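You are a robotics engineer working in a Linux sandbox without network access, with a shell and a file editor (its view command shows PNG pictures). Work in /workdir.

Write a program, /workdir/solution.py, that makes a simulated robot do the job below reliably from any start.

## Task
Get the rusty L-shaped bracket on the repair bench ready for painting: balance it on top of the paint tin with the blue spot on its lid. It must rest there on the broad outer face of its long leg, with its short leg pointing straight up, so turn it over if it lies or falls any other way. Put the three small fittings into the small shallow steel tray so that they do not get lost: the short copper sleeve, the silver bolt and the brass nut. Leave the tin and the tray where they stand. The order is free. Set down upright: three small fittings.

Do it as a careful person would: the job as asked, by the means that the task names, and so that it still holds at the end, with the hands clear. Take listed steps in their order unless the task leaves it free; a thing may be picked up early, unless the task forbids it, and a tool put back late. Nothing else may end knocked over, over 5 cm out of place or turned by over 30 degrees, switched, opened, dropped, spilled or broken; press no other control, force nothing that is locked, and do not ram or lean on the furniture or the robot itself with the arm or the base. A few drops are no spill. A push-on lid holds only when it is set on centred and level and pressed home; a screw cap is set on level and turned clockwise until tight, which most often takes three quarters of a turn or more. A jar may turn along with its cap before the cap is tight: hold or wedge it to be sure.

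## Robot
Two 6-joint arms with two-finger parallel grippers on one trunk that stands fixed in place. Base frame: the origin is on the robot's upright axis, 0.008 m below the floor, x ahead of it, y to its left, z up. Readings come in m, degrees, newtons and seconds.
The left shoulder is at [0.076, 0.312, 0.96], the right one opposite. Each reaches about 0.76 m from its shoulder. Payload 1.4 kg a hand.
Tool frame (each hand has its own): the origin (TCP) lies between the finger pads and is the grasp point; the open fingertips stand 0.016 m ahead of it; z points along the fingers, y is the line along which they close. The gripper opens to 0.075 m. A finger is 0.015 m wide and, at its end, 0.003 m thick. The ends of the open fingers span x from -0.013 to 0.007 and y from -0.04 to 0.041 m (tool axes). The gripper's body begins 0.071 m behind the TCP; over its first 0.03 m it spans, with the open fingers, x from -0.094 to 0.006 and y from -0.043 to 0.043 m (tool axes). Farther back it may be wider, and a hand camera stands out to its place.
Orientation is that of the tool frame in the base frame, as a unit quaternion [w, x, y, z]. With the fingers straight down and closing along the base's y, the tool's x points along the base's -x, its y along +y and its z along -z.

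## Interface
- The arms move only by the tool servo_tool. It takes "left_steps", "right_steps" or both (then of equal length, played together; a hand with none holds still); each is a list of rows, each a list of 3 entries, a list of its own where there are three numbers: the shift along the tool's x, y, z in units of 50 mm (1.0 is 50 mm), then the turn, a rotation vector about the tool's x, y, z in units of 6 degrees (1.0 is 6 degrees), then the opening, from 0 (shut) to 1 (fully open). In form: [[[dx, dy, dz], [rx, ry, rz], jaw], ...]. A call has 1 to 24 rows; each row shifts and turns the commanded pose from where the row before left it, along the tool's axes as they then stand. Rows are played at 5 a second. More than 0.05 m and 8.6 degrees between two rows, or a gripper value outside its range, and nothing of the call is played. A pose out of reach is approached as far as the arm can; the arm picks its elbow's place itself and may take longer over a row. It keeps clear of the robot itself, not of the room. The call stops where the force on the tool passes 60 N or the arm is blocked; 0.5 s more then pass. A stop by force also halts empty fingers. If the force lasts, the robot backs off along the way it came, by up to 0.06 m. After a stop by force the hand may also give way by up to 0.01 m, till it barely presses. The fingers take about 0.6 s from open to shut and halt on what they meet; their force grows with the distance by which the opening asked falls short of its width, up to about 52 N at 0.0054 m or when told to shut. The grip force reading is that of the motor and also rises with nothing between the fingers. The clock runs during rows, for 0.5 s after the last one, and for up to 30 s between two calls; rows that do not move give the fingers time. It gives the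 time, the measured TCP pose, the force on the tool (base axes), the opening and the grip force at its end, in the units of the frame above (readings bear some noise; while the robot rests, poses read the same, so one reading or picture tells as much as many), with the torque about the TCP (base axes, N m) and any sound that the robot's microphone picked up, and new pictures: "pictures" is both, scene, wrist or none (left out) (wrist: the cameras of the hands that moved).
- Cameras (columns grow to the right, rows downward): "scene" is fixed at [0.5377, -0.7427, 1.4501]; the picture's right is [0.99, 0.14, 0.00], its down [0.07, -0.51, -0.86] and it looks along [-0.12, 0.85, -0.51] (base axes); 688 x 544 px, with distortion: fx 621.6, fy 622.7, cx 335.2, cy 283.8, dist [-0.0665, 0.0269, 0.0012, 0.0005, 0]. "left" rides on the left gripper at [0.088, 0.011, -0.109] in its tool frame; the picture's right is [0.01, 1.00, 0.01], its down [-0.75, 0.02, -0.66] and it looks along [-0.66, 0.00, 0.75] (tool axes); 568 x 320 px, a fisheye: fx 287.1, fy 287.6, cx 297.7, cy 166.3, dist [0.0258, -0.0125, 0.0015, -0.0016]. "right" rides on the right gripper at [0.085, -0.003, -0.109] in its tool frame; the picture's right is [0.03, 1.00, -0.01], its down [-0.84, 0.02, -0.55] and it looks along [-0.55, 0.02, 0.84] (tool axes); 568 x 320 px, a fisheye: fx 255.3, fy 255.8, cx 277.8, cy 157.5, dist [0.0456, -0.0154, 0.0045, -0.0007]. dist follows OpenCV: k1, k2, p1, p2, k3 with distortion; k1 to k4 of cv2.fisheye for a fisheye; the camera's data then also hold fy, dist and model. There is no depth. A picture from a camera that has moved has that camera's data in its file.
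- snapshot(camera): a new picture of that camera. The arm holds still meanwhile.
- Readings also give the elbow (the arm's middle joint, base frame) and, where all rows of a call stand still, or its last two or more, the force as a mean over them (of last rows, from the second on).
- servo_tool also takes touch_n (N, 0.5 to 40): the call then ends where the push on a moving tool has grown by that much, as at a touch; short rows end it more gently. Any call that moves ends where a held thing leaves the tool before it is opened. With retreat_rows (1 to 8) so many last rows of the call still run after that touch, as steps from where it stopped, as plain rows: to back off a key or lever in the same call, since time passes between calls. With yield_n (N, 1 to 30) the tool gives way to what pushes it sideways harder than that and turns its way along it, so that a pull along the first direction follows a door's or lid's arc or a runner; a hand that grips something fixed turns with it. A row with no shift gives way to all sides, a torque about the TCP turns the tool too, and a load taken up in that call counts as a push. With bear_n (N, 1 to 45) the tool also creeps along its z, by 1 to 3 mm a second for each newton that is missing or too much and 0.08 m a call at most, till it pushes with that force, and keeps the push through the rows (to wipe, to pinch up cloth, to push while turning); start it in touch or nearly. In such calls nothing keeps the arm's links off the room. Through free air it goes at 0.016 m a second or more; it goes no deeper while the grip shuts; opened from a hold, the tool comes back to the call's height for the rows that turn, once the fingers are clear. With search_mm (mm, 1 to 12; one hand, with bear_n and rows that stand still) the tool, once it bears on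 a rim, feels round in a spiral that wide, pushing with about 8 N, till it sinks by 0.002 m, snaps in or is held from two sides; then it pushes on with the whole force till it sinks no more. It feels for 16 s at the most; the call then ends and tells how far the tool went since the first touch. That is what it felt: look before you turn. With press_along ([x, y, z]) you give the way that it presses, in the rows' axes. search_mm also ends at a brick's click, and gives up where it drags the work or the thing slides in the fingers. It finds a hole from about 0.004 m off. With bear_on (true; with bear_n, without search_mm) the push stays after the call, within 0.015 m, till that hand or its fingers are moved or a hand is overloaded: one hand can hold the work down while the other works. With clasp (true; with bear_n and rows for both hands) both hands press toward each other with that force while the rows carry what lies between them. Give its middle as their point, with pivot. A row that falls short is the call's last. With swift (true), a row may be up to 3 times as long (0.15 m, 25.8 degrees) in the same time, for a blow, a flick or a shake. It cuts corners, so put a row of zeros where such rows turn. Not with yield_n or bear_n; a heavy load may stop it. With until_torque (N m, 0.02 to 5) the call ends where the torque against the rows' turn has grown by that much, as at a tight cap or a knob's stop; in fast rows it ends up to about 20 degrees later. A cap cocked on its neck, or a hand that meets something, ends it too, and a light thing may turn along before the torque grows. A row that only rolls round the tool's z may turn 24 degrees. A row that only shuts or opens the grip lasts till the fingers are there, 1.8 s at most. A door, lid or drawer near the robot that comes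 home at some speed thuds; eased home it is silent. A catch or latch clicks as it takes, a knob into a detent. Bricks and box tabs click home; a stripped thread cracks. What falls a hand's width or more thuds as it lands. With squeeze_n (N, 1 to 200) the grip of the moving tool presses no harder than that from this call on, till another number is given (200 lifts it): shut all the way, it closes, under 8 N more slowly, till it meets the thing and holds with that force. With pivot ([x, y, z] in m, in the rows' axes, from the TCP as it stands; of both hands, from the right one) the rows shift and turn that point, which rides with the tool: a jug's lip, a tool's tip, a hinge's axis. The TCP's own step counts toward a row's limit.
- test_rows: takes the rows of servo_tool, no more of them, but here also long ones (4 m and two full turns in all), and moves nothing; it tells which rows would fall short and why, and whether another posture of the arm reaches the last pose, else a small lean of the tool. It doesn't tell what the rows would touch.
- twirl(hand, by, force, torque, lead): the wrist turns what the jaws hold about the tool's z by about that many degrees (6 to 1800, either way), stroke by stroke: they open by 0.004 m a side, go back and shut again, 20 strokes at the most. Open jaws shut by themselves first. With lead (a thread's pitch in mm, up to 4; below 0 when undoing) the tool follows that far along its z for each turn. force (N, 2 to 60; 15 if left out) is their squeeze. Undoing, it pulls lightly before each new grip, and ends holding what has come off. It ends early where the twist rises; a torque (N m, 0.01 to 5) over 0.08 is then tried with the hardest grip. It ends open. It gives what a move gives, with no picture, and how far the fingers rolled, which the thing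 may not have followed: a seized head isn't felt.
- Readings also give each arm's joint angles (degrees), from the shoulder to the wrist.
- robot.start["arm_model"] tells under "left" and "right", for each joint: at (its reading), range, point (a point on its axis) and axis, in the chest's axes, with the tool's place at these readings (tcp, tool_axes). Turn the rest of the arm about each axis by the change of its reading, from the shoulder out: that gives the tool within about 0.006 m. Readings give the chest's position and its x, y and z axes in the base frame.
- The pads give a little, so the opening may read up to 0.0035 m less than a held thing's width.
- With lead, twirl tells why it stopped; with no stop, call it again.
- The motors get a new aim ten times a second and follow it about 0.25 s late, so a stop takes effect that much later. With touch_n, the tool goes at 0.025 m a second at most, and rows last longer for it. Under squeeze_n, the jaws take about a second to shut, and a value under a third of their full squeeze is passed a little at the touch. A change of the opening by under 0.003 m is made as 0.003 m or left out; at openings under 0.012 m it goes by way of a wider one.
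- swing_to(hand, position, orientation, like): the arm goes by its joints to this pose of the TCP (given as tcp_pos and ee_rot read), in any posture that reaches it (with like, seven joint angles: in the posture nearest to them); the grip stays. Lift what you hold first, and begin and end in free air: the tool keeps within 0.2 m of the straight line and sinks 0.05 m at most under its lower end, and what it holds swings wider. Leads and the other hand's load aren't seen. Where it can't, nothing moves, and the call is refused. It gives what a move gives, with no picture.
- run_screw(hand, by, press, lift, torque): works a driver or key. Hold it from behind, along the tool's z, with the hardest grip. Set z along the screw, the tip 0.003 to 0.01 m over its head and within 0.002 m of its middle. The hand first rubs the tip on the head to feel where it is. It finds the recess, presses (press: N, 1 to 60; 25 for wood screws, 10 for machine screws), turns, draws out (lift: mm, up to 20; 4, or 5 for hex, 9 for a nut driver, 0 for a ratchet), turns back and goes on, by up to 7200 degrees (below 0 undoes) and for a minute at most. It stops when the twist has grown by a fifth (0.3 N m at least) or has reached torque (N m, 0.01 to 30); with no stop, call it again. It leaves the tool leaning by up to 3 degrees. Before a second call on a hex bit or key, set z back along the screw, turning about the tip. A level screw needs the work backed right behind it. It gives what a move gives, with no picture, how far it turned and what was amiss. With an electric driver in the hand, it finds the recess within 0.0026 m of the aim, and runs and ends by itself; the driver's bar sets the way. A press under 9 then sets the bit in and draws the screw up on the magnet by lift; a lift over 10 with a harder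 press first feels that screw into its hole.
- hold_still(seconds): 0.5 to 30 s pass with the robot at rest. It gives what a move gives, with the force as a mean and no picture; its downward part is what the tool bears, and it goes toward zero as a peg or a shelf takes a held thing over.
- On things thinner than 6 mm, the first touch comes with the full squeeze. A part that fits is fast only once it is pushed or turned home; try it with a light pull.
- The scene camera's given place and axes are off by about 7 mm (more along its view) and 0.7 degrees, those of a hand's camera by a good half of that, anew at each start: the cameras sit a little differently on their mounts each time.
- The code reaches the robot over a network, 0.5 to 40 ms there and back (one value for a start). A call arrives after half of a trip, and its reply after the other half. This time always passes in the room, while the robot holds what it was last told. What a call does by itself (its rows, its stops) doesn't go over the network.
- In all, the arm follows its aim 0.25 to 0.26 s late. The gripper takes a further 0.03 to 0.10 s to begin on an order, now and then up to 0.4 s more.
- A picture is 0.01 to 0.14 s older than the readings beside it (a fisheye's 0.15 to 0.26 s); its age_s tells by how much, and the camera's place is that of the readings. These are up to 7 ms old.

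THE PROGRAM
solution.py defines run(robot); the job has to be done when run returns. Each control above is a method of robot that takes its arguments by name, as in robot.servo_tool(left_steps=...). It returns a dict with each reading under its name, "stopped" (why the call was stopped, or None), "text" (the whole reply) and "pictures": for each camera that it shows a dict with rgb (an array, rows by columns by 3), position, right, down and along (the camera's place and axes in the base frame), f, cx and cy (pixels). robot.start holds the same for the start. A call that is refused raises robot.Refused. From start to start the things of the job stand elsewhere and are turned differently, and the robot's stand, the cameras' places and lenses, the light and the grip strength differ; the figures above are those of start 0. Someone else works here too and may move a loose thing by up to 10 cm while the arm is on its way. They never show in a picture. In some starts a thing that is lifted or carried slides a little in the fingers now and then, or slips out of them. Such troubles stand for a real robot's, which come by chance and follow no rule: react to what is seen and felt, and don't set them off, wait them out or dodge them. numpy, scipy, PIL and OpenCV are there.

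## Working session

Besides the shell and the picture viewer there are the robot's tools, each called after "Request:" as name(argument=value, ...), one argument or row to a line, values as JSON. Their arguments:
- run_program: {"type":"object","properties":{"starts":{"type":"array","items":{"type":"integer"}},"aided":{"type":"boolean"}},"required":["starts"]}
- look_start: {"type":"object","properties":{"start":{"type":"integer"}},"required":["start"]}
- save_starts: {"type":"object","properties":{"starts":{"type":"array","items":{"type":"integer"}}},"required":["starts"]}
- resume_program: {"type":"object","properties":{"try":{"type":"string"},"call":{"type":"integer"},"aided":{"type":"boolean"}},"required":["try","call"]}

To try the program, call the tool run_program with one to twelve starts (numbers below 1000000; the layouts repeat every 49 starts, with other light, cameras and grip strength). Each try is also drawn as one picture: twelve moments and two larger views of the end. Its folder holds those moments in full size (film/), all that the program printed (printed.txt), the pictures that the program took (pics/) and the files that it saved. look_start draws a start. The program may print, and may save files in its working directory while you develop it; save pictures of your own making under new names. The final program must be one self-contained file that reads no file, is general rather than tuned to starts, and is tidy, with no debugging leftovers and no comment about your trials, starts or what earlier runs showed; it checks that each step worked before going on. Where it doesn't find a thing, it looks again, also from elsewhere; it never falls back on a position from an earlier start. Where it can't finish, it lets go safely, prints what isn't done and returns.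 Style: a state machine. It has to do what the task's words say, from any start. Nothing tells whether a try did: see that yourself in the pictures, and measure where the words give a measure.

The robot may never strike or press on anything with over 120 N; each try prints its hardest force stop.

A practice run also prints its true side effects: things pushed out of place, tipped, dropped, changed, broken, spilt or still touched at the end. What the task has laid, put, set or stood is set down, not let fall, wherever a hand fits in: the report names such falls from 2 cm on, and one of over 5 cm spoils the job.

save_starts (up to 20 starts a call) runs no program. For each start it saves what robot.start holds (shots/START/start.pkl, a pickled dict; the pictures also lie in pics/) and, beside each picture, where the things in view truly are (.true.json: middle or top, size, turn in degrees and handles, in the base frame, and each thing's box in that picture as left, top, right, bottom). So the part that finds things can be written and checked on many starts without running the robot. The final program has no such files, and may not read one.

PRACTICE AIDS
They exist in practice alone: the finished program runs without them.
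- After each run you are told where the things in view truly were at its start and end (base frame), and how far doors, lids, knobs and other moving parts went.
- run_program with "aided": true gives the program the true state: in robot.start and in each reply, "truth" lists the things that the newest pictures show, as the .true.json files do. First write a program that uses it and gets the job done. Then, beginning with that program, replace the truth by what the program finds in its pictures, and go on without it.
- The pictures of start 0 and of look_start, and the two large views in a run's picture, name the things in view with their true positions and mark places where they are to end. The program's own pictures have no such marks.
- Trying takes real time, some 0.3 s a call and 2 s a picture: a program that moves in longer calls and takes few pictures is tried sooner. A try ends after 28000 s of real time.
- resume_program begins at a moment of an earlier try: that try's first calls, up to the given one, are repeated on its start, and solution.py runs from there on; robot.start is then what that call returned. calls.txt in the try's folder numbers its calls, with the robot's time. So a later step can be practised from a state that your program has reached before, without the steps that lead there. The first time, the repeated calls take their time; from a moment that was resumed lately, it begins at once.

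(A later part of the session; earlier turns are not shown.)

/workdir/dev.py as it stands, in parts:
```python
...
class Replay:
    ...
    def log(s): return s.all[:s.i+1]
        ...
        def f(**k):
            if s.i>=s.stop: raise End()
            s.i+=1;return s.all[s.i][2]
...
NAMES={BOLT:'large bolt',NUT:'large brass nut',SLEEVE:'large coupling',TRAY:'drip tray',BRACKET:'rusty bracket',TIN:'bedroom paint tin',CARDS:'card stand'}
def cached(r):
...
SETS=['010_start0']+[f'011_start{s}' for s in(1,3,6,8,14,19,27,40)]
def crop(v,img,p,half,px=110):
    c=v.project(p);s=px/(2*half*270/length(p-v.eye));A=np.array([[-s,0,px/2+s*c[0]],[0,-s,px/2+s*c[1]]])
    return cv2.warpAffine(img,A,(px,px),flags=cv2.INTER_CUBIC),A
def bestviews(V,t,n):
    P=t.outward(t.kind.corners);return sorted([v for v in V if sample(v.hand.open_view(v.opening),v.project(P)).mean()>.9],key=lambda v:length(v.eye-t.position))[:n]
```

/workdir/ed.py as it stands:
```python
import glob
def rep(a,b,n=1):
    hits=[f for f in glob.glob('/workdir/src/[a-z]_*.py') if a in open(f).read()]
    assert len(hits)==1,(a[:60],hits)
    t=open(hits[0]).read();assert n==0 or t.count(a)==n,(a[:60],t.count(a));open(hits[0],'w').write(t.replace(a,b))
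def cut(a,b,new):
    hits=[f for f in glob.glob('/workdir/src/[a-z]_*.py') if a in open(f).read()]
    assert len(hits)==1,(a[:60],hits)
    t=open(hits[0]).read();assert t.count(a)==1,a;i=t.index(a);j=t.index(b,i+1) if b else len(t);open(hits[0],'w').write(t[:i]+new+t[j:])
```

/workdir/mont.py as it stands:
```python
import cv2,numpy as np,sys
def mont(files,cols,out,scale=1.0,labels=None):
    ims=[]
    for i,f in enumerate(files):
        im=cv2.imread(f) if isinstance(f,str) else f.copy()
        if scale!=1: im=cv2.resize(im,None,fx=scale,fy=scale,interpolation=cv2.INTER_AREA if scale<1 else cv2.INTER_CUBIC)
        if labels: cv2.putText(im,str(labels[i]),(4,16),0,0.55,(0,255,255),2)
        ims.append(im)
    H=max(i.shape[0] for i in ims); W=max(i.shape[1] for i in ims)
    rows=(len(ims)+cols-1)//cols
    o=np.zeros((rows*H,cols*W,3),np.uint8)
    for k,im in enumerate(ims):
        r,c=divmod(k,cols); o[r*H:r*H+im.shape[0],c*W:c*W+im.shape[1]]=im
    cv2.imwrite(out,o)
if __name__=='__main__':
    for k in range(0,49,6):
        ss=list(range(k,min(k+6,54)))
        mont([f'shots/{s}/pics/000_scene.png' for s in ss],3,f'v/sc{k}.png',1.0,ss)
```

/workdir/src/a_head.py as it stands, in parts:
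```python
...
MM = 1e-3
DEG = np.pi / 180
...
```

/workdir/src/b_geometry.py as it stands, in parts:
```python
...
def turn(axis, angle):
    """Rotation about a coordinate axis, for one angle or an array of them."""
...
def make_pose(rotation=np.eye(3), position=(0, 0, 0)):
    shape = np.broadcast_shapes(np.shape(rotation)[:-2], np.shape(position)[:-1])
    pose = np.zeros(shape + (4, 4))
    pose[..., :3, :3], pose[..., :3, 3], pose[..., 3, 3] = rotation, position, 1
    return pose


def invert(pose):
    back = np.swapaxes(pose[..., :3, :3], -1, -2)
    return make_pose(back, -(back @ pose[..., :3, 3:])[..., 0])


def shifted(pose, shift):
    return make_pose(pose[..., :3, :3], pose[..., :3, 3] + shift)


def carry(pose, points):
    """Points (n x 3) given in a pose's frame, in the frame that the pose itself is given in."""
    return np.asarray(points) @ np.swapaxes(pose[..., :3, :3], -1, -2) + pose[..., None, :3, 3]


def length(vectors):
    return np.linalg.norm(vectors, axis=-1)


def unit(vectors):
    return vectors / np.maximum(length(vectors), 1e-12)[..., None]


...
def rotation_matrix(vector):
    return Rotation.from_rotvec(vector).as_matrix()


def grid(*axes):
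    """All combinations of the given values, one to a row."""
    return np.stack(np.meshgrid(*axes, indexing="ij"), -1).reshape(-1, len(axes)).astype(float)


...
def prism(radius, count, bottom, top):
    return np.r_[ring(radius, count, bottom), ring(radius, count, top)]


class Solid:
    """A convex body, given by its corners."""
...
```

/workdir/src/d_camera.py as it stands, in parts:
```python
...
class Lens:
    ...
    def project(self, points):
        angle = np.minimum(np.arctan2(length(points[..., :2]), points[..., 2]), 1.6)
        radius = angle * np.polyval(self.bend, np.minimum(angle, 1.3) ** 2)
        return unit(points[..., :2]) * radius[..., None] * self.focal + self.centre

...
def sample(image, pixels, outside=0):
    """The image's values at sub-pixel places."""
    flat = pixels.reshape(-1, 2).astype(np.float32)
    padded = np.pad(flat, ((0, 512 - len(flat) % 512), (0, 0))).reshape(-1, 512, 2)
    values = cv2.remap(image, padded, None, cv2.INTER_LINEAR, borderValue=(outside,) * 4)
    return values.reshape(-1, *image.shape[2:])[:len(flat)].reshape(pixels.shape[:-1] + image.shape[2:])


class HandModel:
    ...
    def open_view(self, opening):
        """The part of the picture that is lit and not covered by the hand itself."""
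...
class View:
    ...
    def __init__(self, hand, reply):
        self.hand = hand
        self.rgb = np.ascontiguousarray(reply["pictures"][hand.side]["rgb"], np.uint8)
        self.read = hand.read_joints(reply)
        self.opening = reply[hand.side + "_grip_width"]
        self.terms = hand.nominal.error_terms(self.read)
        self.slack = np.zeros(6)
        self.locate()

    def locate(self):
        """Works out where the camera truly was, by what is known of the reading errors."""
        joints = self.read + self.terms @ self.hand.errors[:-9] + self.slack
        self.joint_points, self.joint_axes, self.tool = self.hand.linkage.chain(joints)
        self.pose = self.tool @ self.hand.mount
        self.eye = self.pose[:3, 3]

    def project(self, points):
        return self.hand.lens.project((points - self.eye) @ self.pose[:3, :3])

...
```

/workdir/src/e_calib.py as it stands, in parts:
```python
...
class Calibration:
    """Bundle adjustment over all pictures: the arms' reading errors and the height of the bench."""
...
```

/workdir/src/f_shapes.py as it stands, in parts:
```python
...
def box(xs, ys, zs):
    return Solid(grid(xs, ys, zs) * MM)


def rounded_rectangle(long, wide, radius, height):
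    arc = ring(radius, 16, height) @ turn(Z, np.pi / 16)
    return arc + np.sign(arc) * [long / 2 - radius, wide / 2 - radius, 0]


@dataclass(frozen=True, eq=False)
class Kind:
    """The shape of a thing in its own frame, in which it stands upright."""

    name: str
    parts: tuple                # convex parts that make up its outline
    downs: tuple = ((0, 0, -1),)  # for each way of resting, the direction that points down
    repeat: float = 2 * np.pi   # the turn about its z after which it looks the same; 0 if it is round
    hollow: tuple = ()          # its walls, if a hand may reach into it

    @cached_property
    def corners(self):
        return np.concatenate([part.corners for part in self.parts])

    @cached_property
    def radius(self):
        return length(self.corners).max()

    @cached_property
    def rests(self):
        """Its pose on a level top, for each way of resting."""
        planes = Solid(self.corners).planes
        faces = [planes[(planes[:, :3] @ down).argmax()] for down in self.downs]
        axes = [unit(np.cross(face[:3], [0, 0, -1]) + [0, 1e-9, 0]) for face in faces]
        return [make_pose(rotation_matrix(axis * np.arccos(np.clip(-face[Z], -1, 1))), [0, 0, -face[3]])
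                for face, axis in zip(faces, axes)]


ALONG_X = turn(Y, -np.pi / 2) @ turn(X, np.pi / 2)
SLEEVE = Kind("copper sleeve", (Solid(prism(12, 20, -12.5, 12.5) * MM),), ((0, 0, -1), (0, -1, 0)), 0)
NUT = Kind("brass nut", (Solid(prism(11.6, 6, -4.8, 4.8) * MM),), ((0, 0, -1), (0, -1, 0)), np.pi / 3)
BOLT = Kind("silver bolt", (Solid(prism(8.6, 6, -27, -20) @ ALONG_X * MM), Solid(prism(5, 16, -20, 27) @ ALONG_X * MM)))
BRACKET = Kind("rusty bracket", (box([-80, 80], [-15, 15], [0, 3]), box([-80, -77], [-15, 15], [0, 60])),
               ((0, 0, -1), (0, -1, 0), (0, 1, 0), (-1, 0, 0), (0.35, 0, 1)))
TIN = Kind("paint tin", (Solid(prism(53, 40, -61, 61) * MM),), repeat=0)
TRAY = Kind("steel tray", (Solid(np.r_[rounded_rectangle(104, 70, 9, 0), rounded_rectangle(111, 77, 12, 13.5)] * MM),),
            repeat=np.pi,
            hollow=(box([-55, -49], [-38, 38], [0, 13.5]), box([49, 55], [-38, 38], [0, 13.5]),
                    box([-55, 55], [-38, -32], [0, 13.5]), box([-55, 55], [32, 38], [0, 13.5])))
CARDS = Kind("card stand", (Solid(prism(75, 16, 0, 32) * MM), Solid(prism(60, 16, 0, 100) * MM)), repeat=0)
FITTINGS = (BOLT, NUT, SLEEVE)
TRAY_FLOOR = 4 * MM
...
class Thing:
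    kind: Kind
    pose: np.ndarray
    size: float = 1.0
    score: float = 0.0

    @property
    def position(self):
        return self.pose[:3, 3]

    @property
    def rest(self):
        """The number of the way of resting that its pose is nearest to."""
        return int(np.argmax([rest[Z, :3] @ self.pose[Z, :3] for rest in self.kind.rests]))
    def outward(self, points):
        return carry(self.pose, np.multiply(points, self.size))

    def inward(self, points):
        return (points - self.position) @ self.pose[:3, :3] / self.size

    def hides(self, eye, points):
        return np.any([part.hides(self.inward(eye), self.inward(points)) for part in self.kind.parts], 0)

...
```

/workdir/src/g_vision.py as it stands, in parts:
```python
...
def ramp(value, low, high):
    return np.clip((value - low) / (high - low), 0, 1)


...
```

View /workdir/v/a.png

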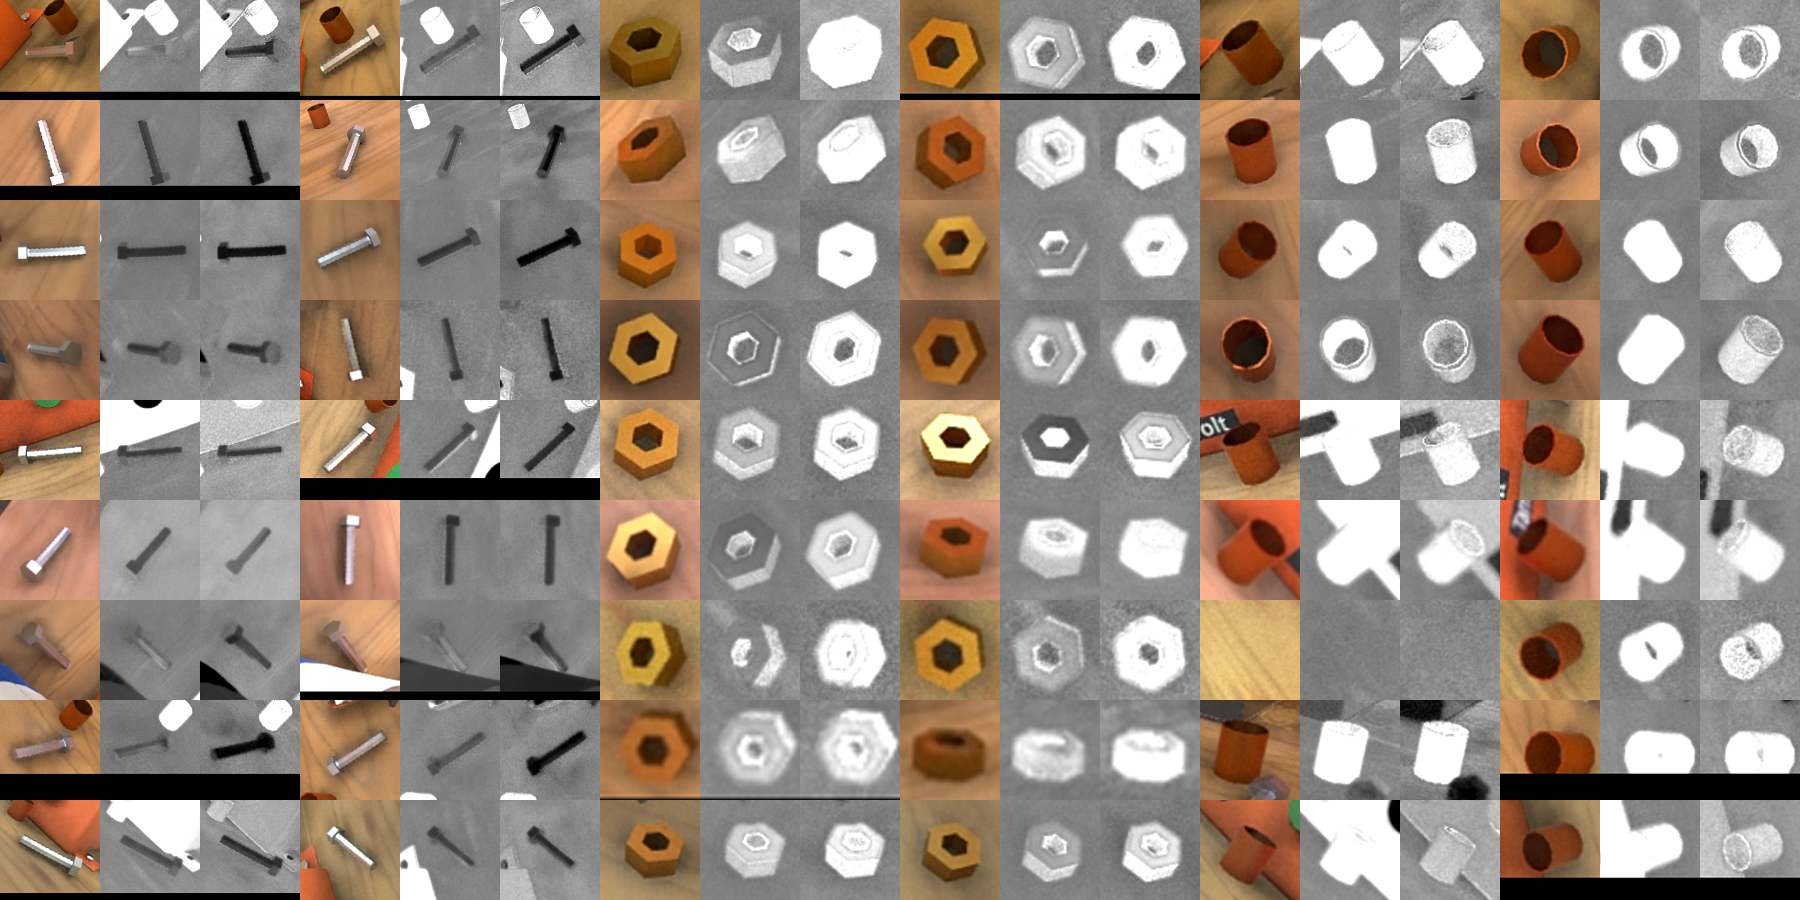

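```bash
cd /workdir; cat > t5.py <<'E'
from dev import *
ims=[];S={k:[] for k in (*FITTINGS,BRACKET,'wood')}
for r in SETS:
    V,h,M,th,T=cached(r)
    for k,n in ((TRAY,4),(BRACKET,2),(TIN,1),(BOLT,4),(NUT,4),(SLEEVE,4)):
        for i,v in enumerate((bestviews(V,th[k],n)*4)[:n]):
            g=M.outward(grid(np.arange(-.33,0,.01),np.arange(-.66,.6,.01),[0]));uv=v.project(g);ok=sample(v.hand.open_view(.075),uv)>0
            w=np.median(sample(v.rgb,uv[ok]),0);x=v.rgb/w;m=x.mean(2);a=(x[...,0]-x[...,1])/(m+.1);b=(x[...,1]-x[...,2])/(m+.1);F=np.dstack([a,b,np.log(m+.1)]).astype(np.float32)
            if k in S:
                c=k.parts[-1 if k is BOLT else 0].corners;S[k].append(np.median(sample(F,v.project(th[k].outward(c*.7+c.mean(0)*.3))),0))
                S['wood']+=list(sample(F,uv[ok])[::20])
            if k in FITTINGS: continue
            ims.append(crop(v,np.clip(v.rgb[...,::-1]*1.2,0,255).astype(np.uint8),th[k].position,k.radius*1.1,190)[0])
            if i==0 and k is not TIN: ims.append(crop(v,np.clip(128+np.dstack([b if k is TRAY else a]*3)*300,0,255).astype(np.uint8),th[k].position,k.radius*1.1,190)[0])
mont(ims[:54],9,'v/a.png')
for k,s in S.items(): print(getattr(k,'name',k),np.percentile(s,[3,15,50,85,97],axis=0).T.round(2).tolist())
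E
python t5.py
```

```text
silver bolt [[-0.25, -0.2, -0.15, -0.06, 0.03], [-0.4, -0.36, -0.23, -0.18, -0.14], [-0.11, -0.04, 0.11, 0.36, 0.49]]
brass nut [[-0.02, 0.06, 0.21, 0.31, 0.42], [0.27, 0.33, 0.49, 0.59, 0.68], [-0.72, -0.63, -0.35, -0.05, 0.05]]
copper sleeve [[0.07, 0.42, 0.6, 0.71, 0.76], [0.04, 0.24, 0.37, 0.53, 0.64], [-1.21, -1.08, -0.84, -0.65, 0.07]]
rusty bracket [[0.2, 0.34, 0.44, 0.52, 0.55], [0.0, 0.06, 0.12, 0.25, 0.35], [-0.76, -0.69, -0.53, -0.44, -0.16]]
wood [[-0.3, -0.03, -0.0, 0.03, 0.15], [-0.78, -0.06, 0.0, 0.05, 0.13], [-0.51, -0.08, 0.1, 0.21, 0.49]]
```

View /workdir/v/a.png

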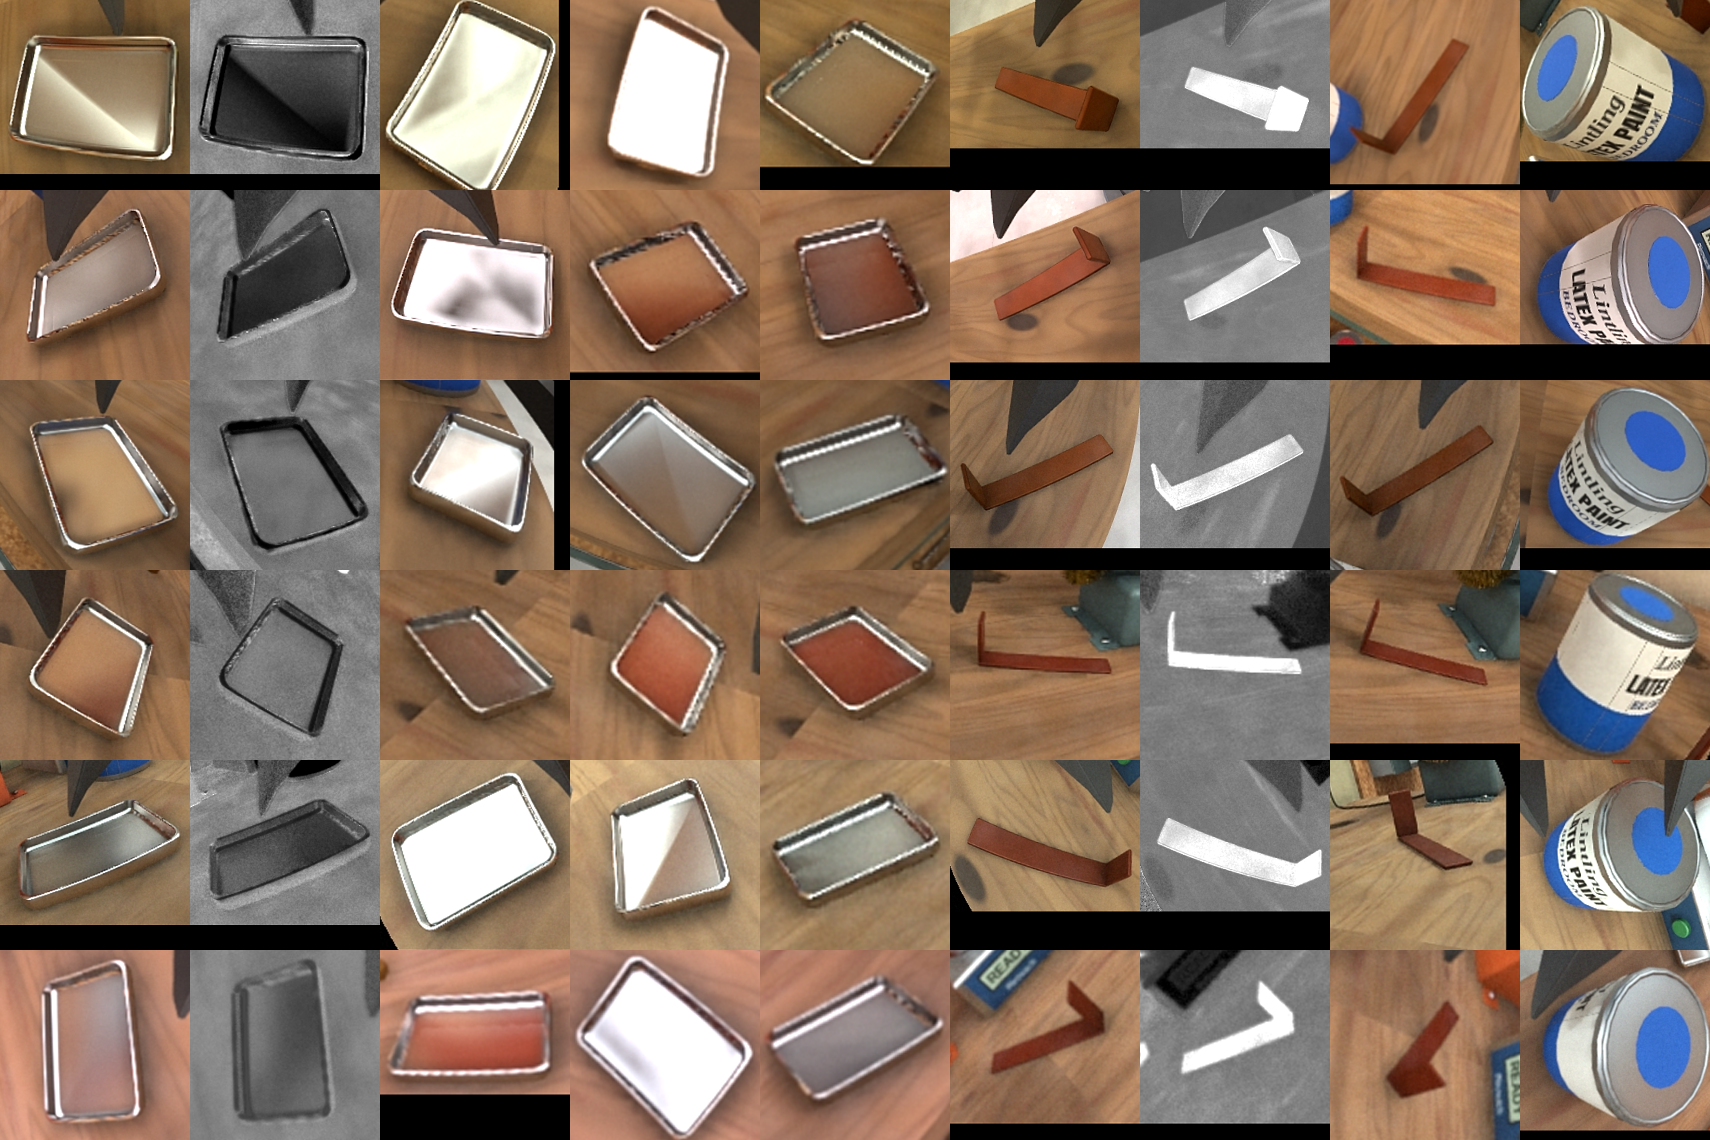

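```bash
cd /workdir; python - <<'E'
from ed import *
cut("@dataclass(frozen=True, eq=False)\nclass Kind:","    @cached_property\n    def corners","""@dataclass(frozen=True, eq=False)
class Kind:
    \"\"\"The shape of a thing in its own frame, in which it stands upright.\"\"\"

    name: str
    parts: tuple                    # its convex parts
    finish: str = "any"             # its colour
    downs: tuple = ((0, 0, -1),)    # for each way of resting, upright first: the direction that points down
    repeat: float = 2 * np.pi       # the turn about its z after which it looks the same; 0 if it is round
    marks: tuple = ()               # (part, colour) of what it is known by, if not by its whole outline
    hollow: tuple = ()              # its walls, if a hand may reach into it

    @cached_property
    def looks(self):
        return self.marks or [(part, self.finish) for part in self.parts]

    @cached_property
    def skin(self):
        \"\"\"Points all over it, some millimetres apart.\"\"\"
        points = np.concatenate([np.linspace(part.corners[:, None], part.corners[None], 25).reshape(-1, 3)
                                 for part in self.parts])
        return np.r_[self.corners, points[np.unique((points / (8 * MM)).round(), axis=0, return_index=True)[1]]]

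""")
cut("SLEEVE = Kind(","FITTINGS =","""FLAT_OR_ON_EDGE = ((0, 0, -1), (0, -1, 0))
SLEEVE = Kind("copper sleeve", (Solid(prism(12, 20, -12.5, 12.5) * MM),), "copper", FLAT_OR_ON_EDGE, 0)
NUT = Kind("brass nut", (Solid(prism(11.6, 6, -4.8, 4.8) * MM),), "brass", FLAT_OR_ON_EDGE, np.pi / 3)
BOLT = Kind("silver bolt", (Solid(prism(8.6, 6, -27, -20) @ ALONG_X * MM),
                            Solid(prism(5, 16, -20, 27) @ ALONG_X * MM)), "steel")
BRACKET = Kind("rusty bracket", (box([-80, 80], [-15, 15], [0, 3]), box([-80, -77], [-15, 15], [0, 60])), "rust",
               ((0, 0, -1), (0, -1, 0), (0, 1, 0), (-1, 0, 0), (0.35, 0, 1)))
TIN_BODY = Solid(prism(53, 40, -61, 61) * MM)
TIN = Kind("paint tin", (TIN_BODY,), "blue", repeat=0,
           marks=((Solid(prism(27, 32, 60.9, 61) * MM), "blue"), (TIN_BODY, "any")))
TRAY = Kind("steel tray", (Solid(np.r_[rounded_rectangle(104, 70, 7, 0), rounded_rectangle(111, 77, 10, 13.5)] * MM),),
            "steel", repeat=np.pi,
            marks=((Solid(np.r_[rounded_rectangle(111, 77, 10, 12), rounded_rectangle(111, 77, 10, 13)] * MM), "steel"),),
            hollow=(box([-55, -49], [-38, 38], [0, 13.5]), box([49, 55], [-38, 38], [0, 13.5]),
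                    box([-55, 55], [-38, -32], [0, 13.5]), box([-55, 55], [32, 38], [0, 13.5])))
CARDS = Kind("card stand", (Solid(prism(82, 16, 0, 32) * MM), Solid(prism(65, 16, 0, 100) * MM)), "cards", repeat=0)
""")
rep("""    def locate(self):
        \"\"\"Works""","""    def compare_with_wood(self, bench_points):
        \"\"\"Gives each pixel's redness, yellowness and lightness, each reckoned from those of the bench.\"\"\"
        self.clear = self.hand.open_view(self.opening)
        pixels = self.project(bench_points)
        colours = sample(self.rgb, pixels[sample(self.clear, pixels) > 0]) + 1.0
        warmth = colours[:, :2] / colours[:, 1:]
        colours = colours[((warmth > 1.08) & (warmth < 2.2)).all(1)]
        wood = np.median(colours, axis=0) if len(colours) > 50 else np.array([150, 115, 80])
        ratio = (self.rgb / wood).astype(np.float32)
        light = ratio.mean(2, keepdims=True) + 0.1
        self.tints = np.concatenate([-np.diff(ratio, axis=2) / light, 0.4 * np.log(light)], 2)

    def locate(self):
        \"\"\"Works""")
rep("        self.slack = np.zeros(6)\n        self.locate()","        self.slack = np.zeros(6)\n        self.clear = self.tints = None\n        self.locate()")
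E
cat >> src/g_vision.py <<'E'


def likeness(finish, tints):
    """How well colours, reckoned from the bench's, suit a finish: 0 to 1."""
    red, yellow, light = np.moveaxis(tints, -1, 0)
    if finish == "steel":
        return ramp(-yellow, 0.03, 0.14) * ramp(red + yellow, -1.3, -0.9) * ramp(light, -0.45, -0.2)
    if finish == "brass":
        return ramp(yellow, 0.07, 0.22) * ramp(yellow - red, -0.12, 0.03)
    if finish == "copper":
        return ramp(red, 0.1, 0.3) * ramp(red - yellow, -0.1, 0.05)
    if finish == "rust":
        return ramp(red, 0.06, 0.2) * ramp(red - yellow, -0.05, 0.08)
    if finish == "blue":
        return ramp(-red - yellow, 0.8, 1.2)
    if finish == "cards":
        return ramp(np.maximum(np.abs(red) * 1.3, -yellow), 0.5, 0.8)
    return np.ones_like(red)


def outline(thing, part, view):
    """Points round a part's outline in the thing's frame, their outward directions, and the pixels each stands for."""
    eye = thing.inward(view.eye)
    ahead = unit(part.corners.mean(0) - eye)
    sight = part.corners - eye
    flat = sight @ np.linalg.svd(ahead[None])[2][1:].T / np.maximum(sight @ ahead, 5 * MM)[:, None]
    start = cv2.convexHull(flat.astype(np.float32), returnPoints=False)[:, 0]
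    end = np.roll(start, -1)
    arc = np.r_[0, np.cumsum(length(unit(sight[end]) - unit(sight[start])))] / Calibration.PIXEL
    count = int(np.clip(arc[-1] / 2.5, 16, 70))
    edge, along = np.divmod(np.interp((np.arange(count) + 0.5) / count * arc[-1], arc, np.arange(len(arc))), 1)
    start, end = start[edge.astype(int)], end[edge.astype(int)]
    points = part.corners[start] + along[:, None] * (part.corners[end] - part.corners[start])
    normals = unit(np.cross(sight[start], sight[end]))
    normals *= -np.sign(normals @ ahead)[:, None]
    own = np.ones(count, bool)
    for other in () if thing.kind.marks else thing.kind.parts:
        if other is not part:
            own &= ~other.hides(eye, eye + 3 * (points + normals * MM - eye))
    return points[own], normals[own], arc[-1] / count


def outline_match(thing, poses, sizes, views, screens, blur=0.0):
    """How well the pictures show the outline at poses near the thing's (0 to 1), and the most of it in one view."""
    total, pixels, most = np.zeros(len(poses)), 0.0, 0.0
    for view in views:
        in_view = in_all = 0.0
        for part, finish in thing.kind.looks:
            points, normals, weight = outline(thing, part, view)
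            placed = thing.outward(points)
            visible = sample(view.clear, view.project(placed)) > 0
            in_all += weight * len(points)
            for screen in screens if visible.any() else ():
                visible &= ~screen.hides(view.eye, placed)
            if not visible.any():
                continue
            step = np.maximum(1.3 * Calibration.PIXEL * length(placed - view.eye), blur)[:, None] * normals
            probes = np.concatenate([(points + k * step)[visible] for k in (-1.8, -1, 1, 1.8)])
            probes = (probes * sizes[:, None, None]) @ poses[:, :3, :3].transpose(0, 2, 1) + poses[:, None, :3, 3]
            deep, inner, outer, far = np.split(sample(view.tints, view.project(probes)), 4, axis=1)
            contrast = length(inner - outer)
            match = contrast / np.hypot(contrast, 0.2) * likeness(finish, deep)
            if finish != "any":
                match *= 1 - 0.4 * likeness(finish, far)
            total += weight * match.sum(1)
            in_view += weight * visible.sum()
        pixels += in_view
        most = max(most, in_view / in_all)
    return total / (pixels + 10), most


def fit(thing, views, screens, spread, axes=np.eye(3)):
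    """Moves the thing to where its outline suits the pictures best.

    The spread tells how far it may be off: along three axes, about them, and in size."""
    random = np.random.default_rng(0)
    middle = thing.kind.corners.mean(0, keepdims=True)
    views = [view for view in views if sample(view.clear, view.project(thing.outward(thing.kind.corners))).mean() > 0.2]
    views = sorted(views, key=lambda view: length(view.eye - thing.position))[:7]
    for scale, keep in [(1, 1), (0.6, 2), (0.4, 4), (0.25, 6), (0.15, 8), (0.1, 8), (0.06, 8)]:
        def moved(changes):
            centre = thing.outward(middle)[0]
            motion = make_pose(rotation_matrix(changes[..., 3:6] @ axes.T), centre + changes[..., :3] @ axes.T)
            return motion @ shifted(thing.pose, -centre), np.clip(thing.size + changes[..., 6], 0.85, 1.15)

        trials = np.r_[np.zeros((1, 7)), random.normal(size=(140, 7))] * spread * scale
        match, _ = outline_match(thing, *moved(trials), views, screens, blur=0.4 * scale * max(spread[:3]))
        pose, size = moved(trials[np.argsort(-match)[:keep]].mean(0))
        thing = replace(thing, pose=pose, size=float(size))
    return judged(thing, views, screens)


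def judged(thing, views, screens):
    match, seen = outline_match(thing, thing.pose[None], np.array([thing.size]), views, screens)
    return replace(thing, score=match[0], seen=seen)


def level_spread(kind, shift, height=0.0, size=0.0):
    """The spread for the fit of a thing that rests on a level top."""
    return np.array([shift, shift, height, 0, 0, min(shift / kind.radius, 0.4), size])


def evidence(finish, views, screens, points):
    """How well the pictures agree that each point has this finish. Pixels that show known things don't count."""
    total, weights = np.zeros(points.shape[:-1]), np.full(points.shape[:-1], 1.5)
    for view in views:
        free = view.clear.copy()
        for screen in screens:
            for part in screen.kind.parts:
                corners = screen.outward(part.corners)
                edges = np.linspace(corners[:, None], corners[None], 5 if len(corners) < 10 else 2).reshape(-1, 3)
                edges = edges[(edges - view.eye) @ view.pose[:3, Z] > 0]
                if len(edges) > 2 and length(part.high - part.low) < 1:
                    cv2.fillConvexPoly(free, cv2.convexHull(view.project(edges).astype(np.int32)), 0)
        free = cv2.erode(free, np.ones((5, 5), np.uint8)).astype(np.float32)
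        votes = sample(np.dstack([likeness(finish, view.tints) * free, free]), view.project(points))
        nearness = 1 / length(points - view.eye)
        total += votes[..., 0] * nearness
        weights += votes[..., 1] * nearness
    return total / weights


def search(kind, views, screens, frame, low, high, size=None):
    """Finds the best place for a thing that rests on the frame's level, between two corners in that frame."""
    random = np.random.default_rng(0)
    cell, layer = max(2.5 * MM, kind.radius / 25), 12 * MM
    inside = np.concatenate([(np.eye(len(part.corners))[random.integers(len(part.corners), size=(30, 3))]
                              * random.dirichlet([0.5] * 3, 30)[..., None]).sum(1) @ part.corners
                             for part, finish in kind.looks if finish == kind.finish])
    if kind is TRAY:
        inside = outline(Thing(TRAY, make_pose(position=views[0].eye - [0, 0, 0.3])), TRAY.marks[0][0], views[0])[0] * 0.96
    xs, ys = (np.arange(low[k] - kind.radius / 2, high[k] + kind.radius / 2, cell) for k in (X, Y))
    found = []
    for number, rest in enumerate(kind.rests):
        points = carry(rest, inside)
        levels = np.linspace(*np.percentile(points[:, Z], [0, 100]), 2 * int(np.ptp(points[:, Z]) / (1.5 * layer)) + 3)[1::2]
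        volume = evidence(kind.finish, views, screens, carry(frame, grid(xs, ys, levels))).reshape(len(xs), len(ys), -1)
        around = int(max(30 * MM, kind.radius) / cell)
        volume -= 0.7 * ndimage.uniform_filter(volume, (around, around, 1))
        odds = np.maximum(volume.max(2), 1e-3).ravel() ** 6
        spots = grid(xs, ys, [0])[random.choice(len(odds), 8000, p=odds / odds.sum())]
        turns = turn(Z, random.uniform(0, 2 * np.pi, len(spots)))
        guesses = make_pose(turns, spots - (turns @ (random.choice(points, len(spots)) * [1, 1, 0])[..., None])[..., 0])
        cells = ((carry(guesses, points)[..., :2] - [xs[0], ys[0]]) / cell).round().astype(int)
        cells = np.clip(cells, 0, [len(xs) - 1, len(ys) - 1])
        merit = volume[cells[..., X], cells[..., Y], np.abs(points[:, Z, None] - levels).argmin(1)].mean(1)
        merit[((guesses[:, :2, 3] < low) | (guesses[:, :2, 3] > high)).any(1)] = -1
        for _ in range(5 if number == 0 else 2):
            best = guesses[merit.argmax()]
            if merit.max() < 0.08:
                break
            alike = (guesses[:, :3, X] @ best[:3, X] > 0.7) | (kind.repeat < 4 and number == 0)
            merit[alike & (length(guesses[:, :3, 3] - best[:3, 3]) < kind.radius / 2)] = -1
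            start = Thing(kind, frame @ best @ make_pose(rest[:3, :3], rest[:3, 3] * (size or 1)), size or 1)
            thing = fit(start, views, screens, level_spread(kind, 1.5 * cell, size=0 if size else 0.04))
            found.append(replace(thing, score=thing.score * (1 if number == 0 else 0.93)))
    return sorted(found, key=lambda thing: -thing.score)
E
python - <<'E'
from ed import *
rep("    score: float = 0.0\n","    score: float = 0.0      # how well the pictures show it there\n    seen: float = 0.0       # the share of its outline that was in view\n")
E
cat >> dev.py <<'E'
def draw(v,things,p,half,px=190):
    im,A=crop(v,np.clip(v.rgb[...,::-1]*1.2,0,255).astype(np.uint8),p,half,px)
    for t in things:
        for part,_ in t.kind.looks:
            for q in v.project(t.outward(outline(t,part,v)[0]))@A[:,:2].T+A[:,2]: cv2.circle(im,tuple((q*4).astype(int).tolist()),3,(255,255,0),-1,cv2.LINE_AA,2)
    return im
def yaw(t): return np.arctan2(t.pose[1,0],t.pose[0,0])/DEG
def dyaw(a,b):
    r=a.kind.repeat/DEG;return 0 if r==0 else (yaw(a)-yaw(b)+r/2)%r-r/2
E
cat > t5.py <<'E'
from dev import *
ims=[]
for r in SETS:
    V,h,M,th,T=cached(r);g=M.outward(grid(np.arange(-.33,0,.015),np.arange(-.66,.6,.015),[0]))
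    for v in V: v.compare_with_wood(g)
    n=int([l for l in open(f'runs/{r}/notes.txt') if 'bolt' in l][0].split()[-1]);sc=[M,th[CARDS]];t0=time.time();o=''
    for k in (TIN,TRAY,BRACKET,SLEEVE,NUT,BOLT):
        F=search(k,V[:n],sc,M.pose,[-.345,-.75],[.06,.45])
        if not F: o+=' | none';continue
        t=F[0];other=max([f.score for f in F if length(f.position-t.position)>.02 or f.rest!=t.rest or abs(dyaw(f,t))>40]+[0])
        t2=fit(t,V[n:],sc,level_spread(k,3*MM,1.5*MM,.04));sc.append(t)
        o+=' | %.2f/%.2f r%d e%.0f y%.0f >%.2f s%.2f z%.1f'%(t.score,other,t.rest,length(t.position-th[k].position)*1e3,dyaw(t2,th[k]),t2.score,t2.size*np.ptp(k.corners[:,0])/T[NAMES[k]]['size'][0],(t2.outward(k.corners)[:,2].min()-h)*1e3)
        if r in SETS[:4]: ims+=[draw(v,[t2],t2.outward(k.corners).mean(0),k.radius*1.15) for v in (bestviews(V,t2,2)*2)[:2 if k in (BOLT,BRACKET,TRAY) else 1]]
    print(r[9:],n,'%.0fs'%(time.time()-t0),o)
mont(ims,9,'v/a.png')
E
python t5.py
```

```text
0 18 17s  | 0.78/0.30 r0 e1 y0 >0.85 s0.98 z3.3 | 0.78/0.16 r0 e0 y-0 >0.86 s1.00 z1.1 | 0.85/0.30 r0 e1 y0 >0.77 s0.99 z2.1 | 0.49/0.34 r0 e1 y0 >0.52 s0.94 z-0.0 | 0.90/0.71 r0 e2 y-30 >0.92 s1.03 z-0.4 | 0.59/0.51 r0 e1 y2 >0.51 s0.93 z-0.5
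1 18 16s  | 0.83/0.28 r0 e1 y0 >0.88 s0.99 z0.4 | 0.68/0.18 r0 e3 y0 >0.77 s0.98 z0.2 | 0.87/0.62 r0 e1 y-0 >0.84 s0.99 z-0.7 | 0.93/0.67 r0 e1 y0 >0.91 s0.96 z0.1 | 0.89/0.66 r0 e2 y-29 >0.91 s1.03 z-0.5 | 0.73/0.60 r0 e2 y3 >0.47 s0.97 z1.1
3 10 11s  | 0.83/0.35 r0 e3 y0 >0.84 s1.01 z-0.7 | 0.79/0.42 r0 e3 y0 >0.79 s1.01 z-0.2 | 0.75/0.26 r0 e3 y0 >0.80 s0.99 z1.0 | 0.94/0.79 r0 e2 y0 >0.90 s0.97 z0.6 | 0.91/0.74 r0 e3 y-29 >0.88 s1.02 z0.6 | 0.70/0.59 r0 e2 y-1 >0.52 s0.96 z0.9
6 10 10s  | 0.82/0.47 r0 e4 y0 >0.76 s0.99 z1.4 | 0.76/0.38 r0 e1 y-0 >0.80 s0.99 z0.1 | 0.88/0.55 r0 e3 y0 >0.79 s0.97 z0.6 | 0.94/0.75 r0 e1 y0 >0.83 s0.97 z0.0 | 0.90/0.64 r0 e2 y28 >0.79 s1.05 z0.3 | 0.73/0.62 r0 e1 y-1 >0.52 s0.94 z0.1
8 10 6s  | 0.30/0.30 r0 e166 y0 >0.17 s1.12 z-1.1 | 0.77/0.29 r0 e2 y0 >0.74 s0.98 z3.6 | 0.72/0.57 r0 e6 y179 >0.61 s0.97 z4.2 | 0.76/0.69 r0 e2 y0 >0.85 s0.97 z-0.4 | 0.88/0.71 r0 e3 y29 >0.85 s1.05 z0.5 | 0.77/0.66 r0 e3 y-2 >0.57 s0.94 z1.4
14 15 12s  | 0.76/0.23 r0 e2 y0 >0.70 s0.98 z2.5 | 0.71/0.43 r0 e1 y-0 >0.70 s0.99 z0.3 | 0.88/0.39 r0 e1 y0 >0.84 s0.97 z0.0 | 0.70/0.62 r0 e2 y0 >0.71 s0.96 z-0.6 | 0.83/0.64 r0 e2 y-28 >0.79 s1.01 z0.0 | 0.72/0.65 r0 e1 y-3 >0.58 s0.86 z0.7
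19 10 10s  | 0.26/0.22 r0 e278 y0 >0.00 s1.07 z-4.8 | 0.78/0.28 r0 e1 y-0 >0.75 s0.99 z0.5 | 0.90/0.41 r0 e3 y-1 >0.89 s1.00 z-1.3 | 0.92/0.79 r0 e2 y0 >0.55 s0.95 z0.0 | 0.91/0.68 r0 e1 y29 >0.87 s1.04 z-0.3 | 0.59/0.57 r0 e127 y-64 >0.34 s0.85 z-1.2
27 18 13s  | 0.81/0.36 r0 e2 y0 >0.71 s1.01 z-2.1 | 0.81/0.48 r0 e5 y1 >0.79 s1.00 z-0.6 | 0.86/0.51 r0 e1 y-0 >0.85 s0.98 z-0.7 | 0.76/0.54 r0 e6 y0 >0.82 s0.94 z-0.7 | 0.82/0.57 r0 e4 y30 >0.81 s1.03 z-1.2 | 0.71/0.59 r0 e6 y0 >0.61 s1.00 z-2.1
40 10 11s  | 0.28/0.23 r0 e204 y0 >0.16 s0.95 z2.9 | 0.78/0.45 r0 e2 y0 >0.73 s0.99 z1.4 | 0.44/0.44 r1 e100 y89 >0.37 s1.13 z1.8 | 0.54/0.53 r1 e398 y0 >0.46 s1.17 z-7.1 | 0.84/0.64 r0 e2 y-29 >0.84 s1.03 z2.3 | 0.79/0.72 r0 e3 y2 >0.58 s0.97 z-1.0
```

View /workdir/v/a.png

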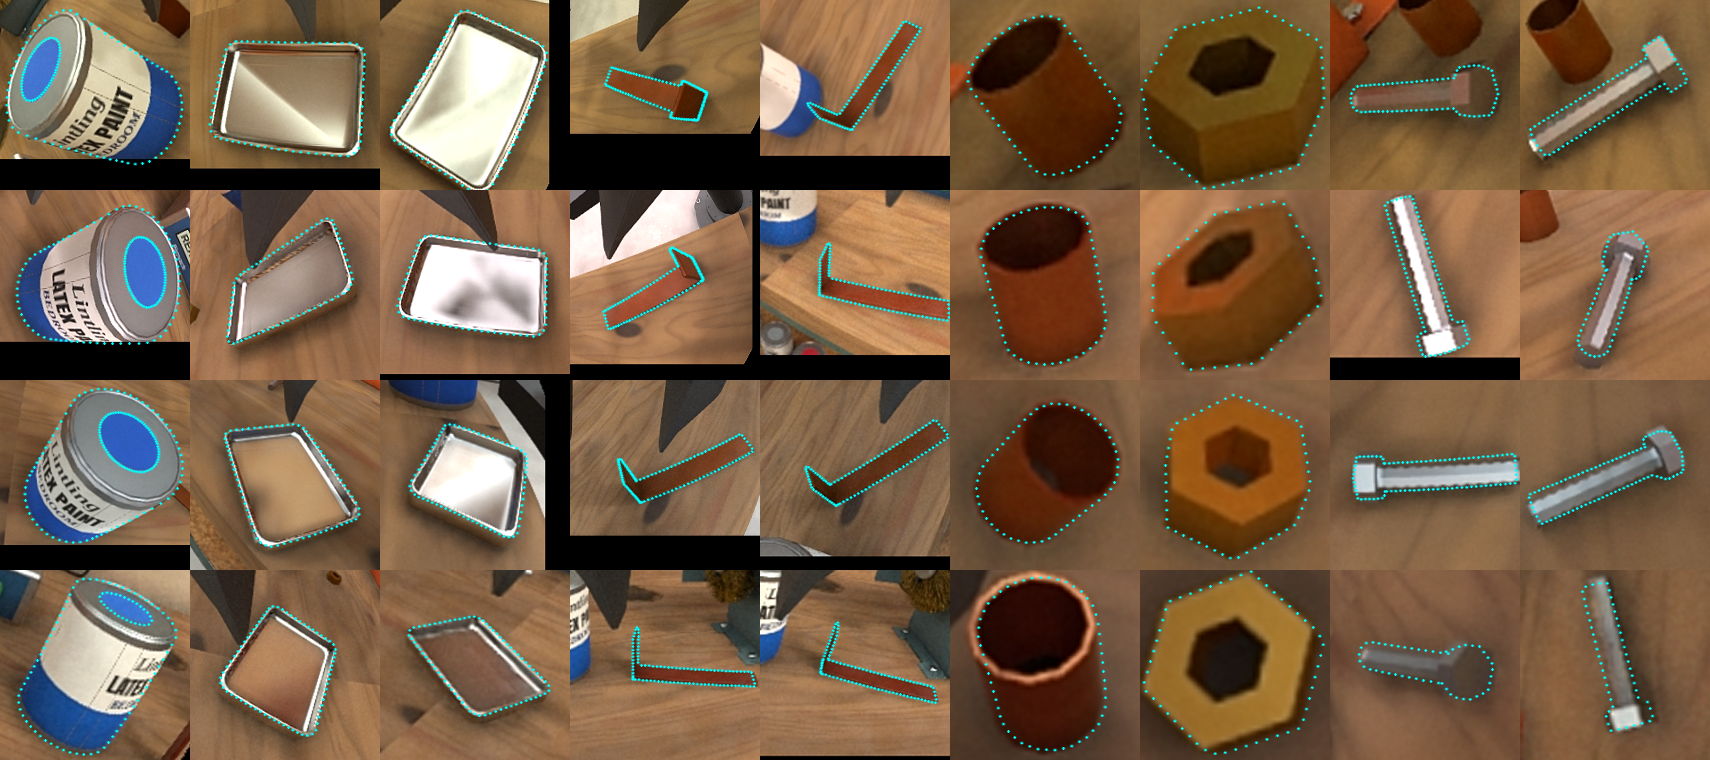

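```bash
cd /workdir
cat > t6.py <<'E'
from dev import *
D=[]
for r in SETS[:6]+SETS[7:]:
    V,h,M,th,T=cached(r);g=M.outward(grid(np.arange(-.33,0,.015),np.arange(-.66,.6,.015),[0]))
    for v in V: v.compare_with_wood(g)
    D.append((V,h,M,th,T))
def ev(k0,k):
    o=[]
    for V,h,M,th,T in D:
        t=Thing(k,th[k0].pose@invert(k0.rests[0])@k.rests[0]);t=fit(t,bestviews(V,t,4),[M,th[TIN]],level_spread(k,2*MM,1*MM,.04))
        o.append([t.score,t.size*np.ptp(k.corners[:,0])/T[NAMES[k0]]['size'][0],(t.outward(k.corners)[:,2].min()-h)*1e3,t.size])
    return np.mean(o,0)
for R,L,r in((8.6,7,5),(8.6,7,4.4),(8,6,4.4),(7.5,6,4.4),(8,6,4),(7.5,6,4),(8,7,4.2)):
    print('bolt',R,L,r,ev(BOLT,Kind('b',(Solid(prism(R,6,-27,-27+L)@ALONG_X*MM),Solid(prism(r,16,-27+L,27)@ALONG_X*MM)),'steel')))
for r,hh in((12,12.5),(11.7,12.8),(11.4,13)): print('sleeve',r,hh,ev(SLEEVE,replace(SLEEVE,parts=(Solid(prism(r,20,-hh,hh)*MM),))))
for r,hh in((11.6,4.4),(11.6,4.8),(11.6,5.2)): print('nut',r,hh,ev(NUT,replace(NUT,parts=(Solid(prism(r,6,-hh,hh)*MM),))))
for t in(2,3,4): print('br',t,ev(BRACKET,replace(BRACKET,parts=(box([-80,80],[-15,15],[0,t]),box([-80,-80+t],[-15,15],[0,60])))))
for r,z in((27,61),(27,59),(27,63),(26,61),(28,61)): print('tin',r,z,ev(TIN,replace(TIN,marks=((Solid(prism(r,32,z-.1,z)*MM),'blue'),(TIN_BODY,'any')))))
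E
python t6.py
```

```text
bolt 8.6 7 5 [0.547 0.935 0.409 0.935]
bolt 8.6 7 4.4 [ 0.615  0.973 -0.181  0.973]
bolt 8 6 4.4 [0.618 0.957 0.166 0.957]
bolt 7.5 6 4.4 [0.618 0.963 0.499 0.963]
bolt 8 6 4 [0.648 0.978 0.232 0.978]
bolt 7.5 6 4 [0.644 0.992 0.492 0.992]
bolt 8 7 4.2 [0.637 0.973 0.366 0.973]
sleeve 12 12.5 [ 0.8    0.961 -0.151  0.926]
sleeve 11.7 12.8 [ 0.805  0.945 -0.489  0.933]
sleeve 11.4 13 [ 0.808  0.933 -0.84   0.946]
nut 11.6 4.4 [0.856 1.048 0.345 1.062]
nut 11.6 4.8 [0.853 1.033 0.057 1.047]
nut 11.6 5.2 [ 0.849  1.018 -0.353  1.031]
br 2 [0.829 0.983 0.979 0.983]
br 3 [0.828 0.976 0.194 0.976]
br 4 [0.825 0.968 0.595 0.968]
tin 27 61 [0.802 0.979 3.365 0.979]
tin 27 59 [0.776 0.982 3.301 0.982]
tin 27 63 [0.816 0.974 2.745 0.974]
tin 26 61 [0.8   0.984 2.843 0.984]
tin 28 61 [0.784 0.978 3.432 0.978]
```

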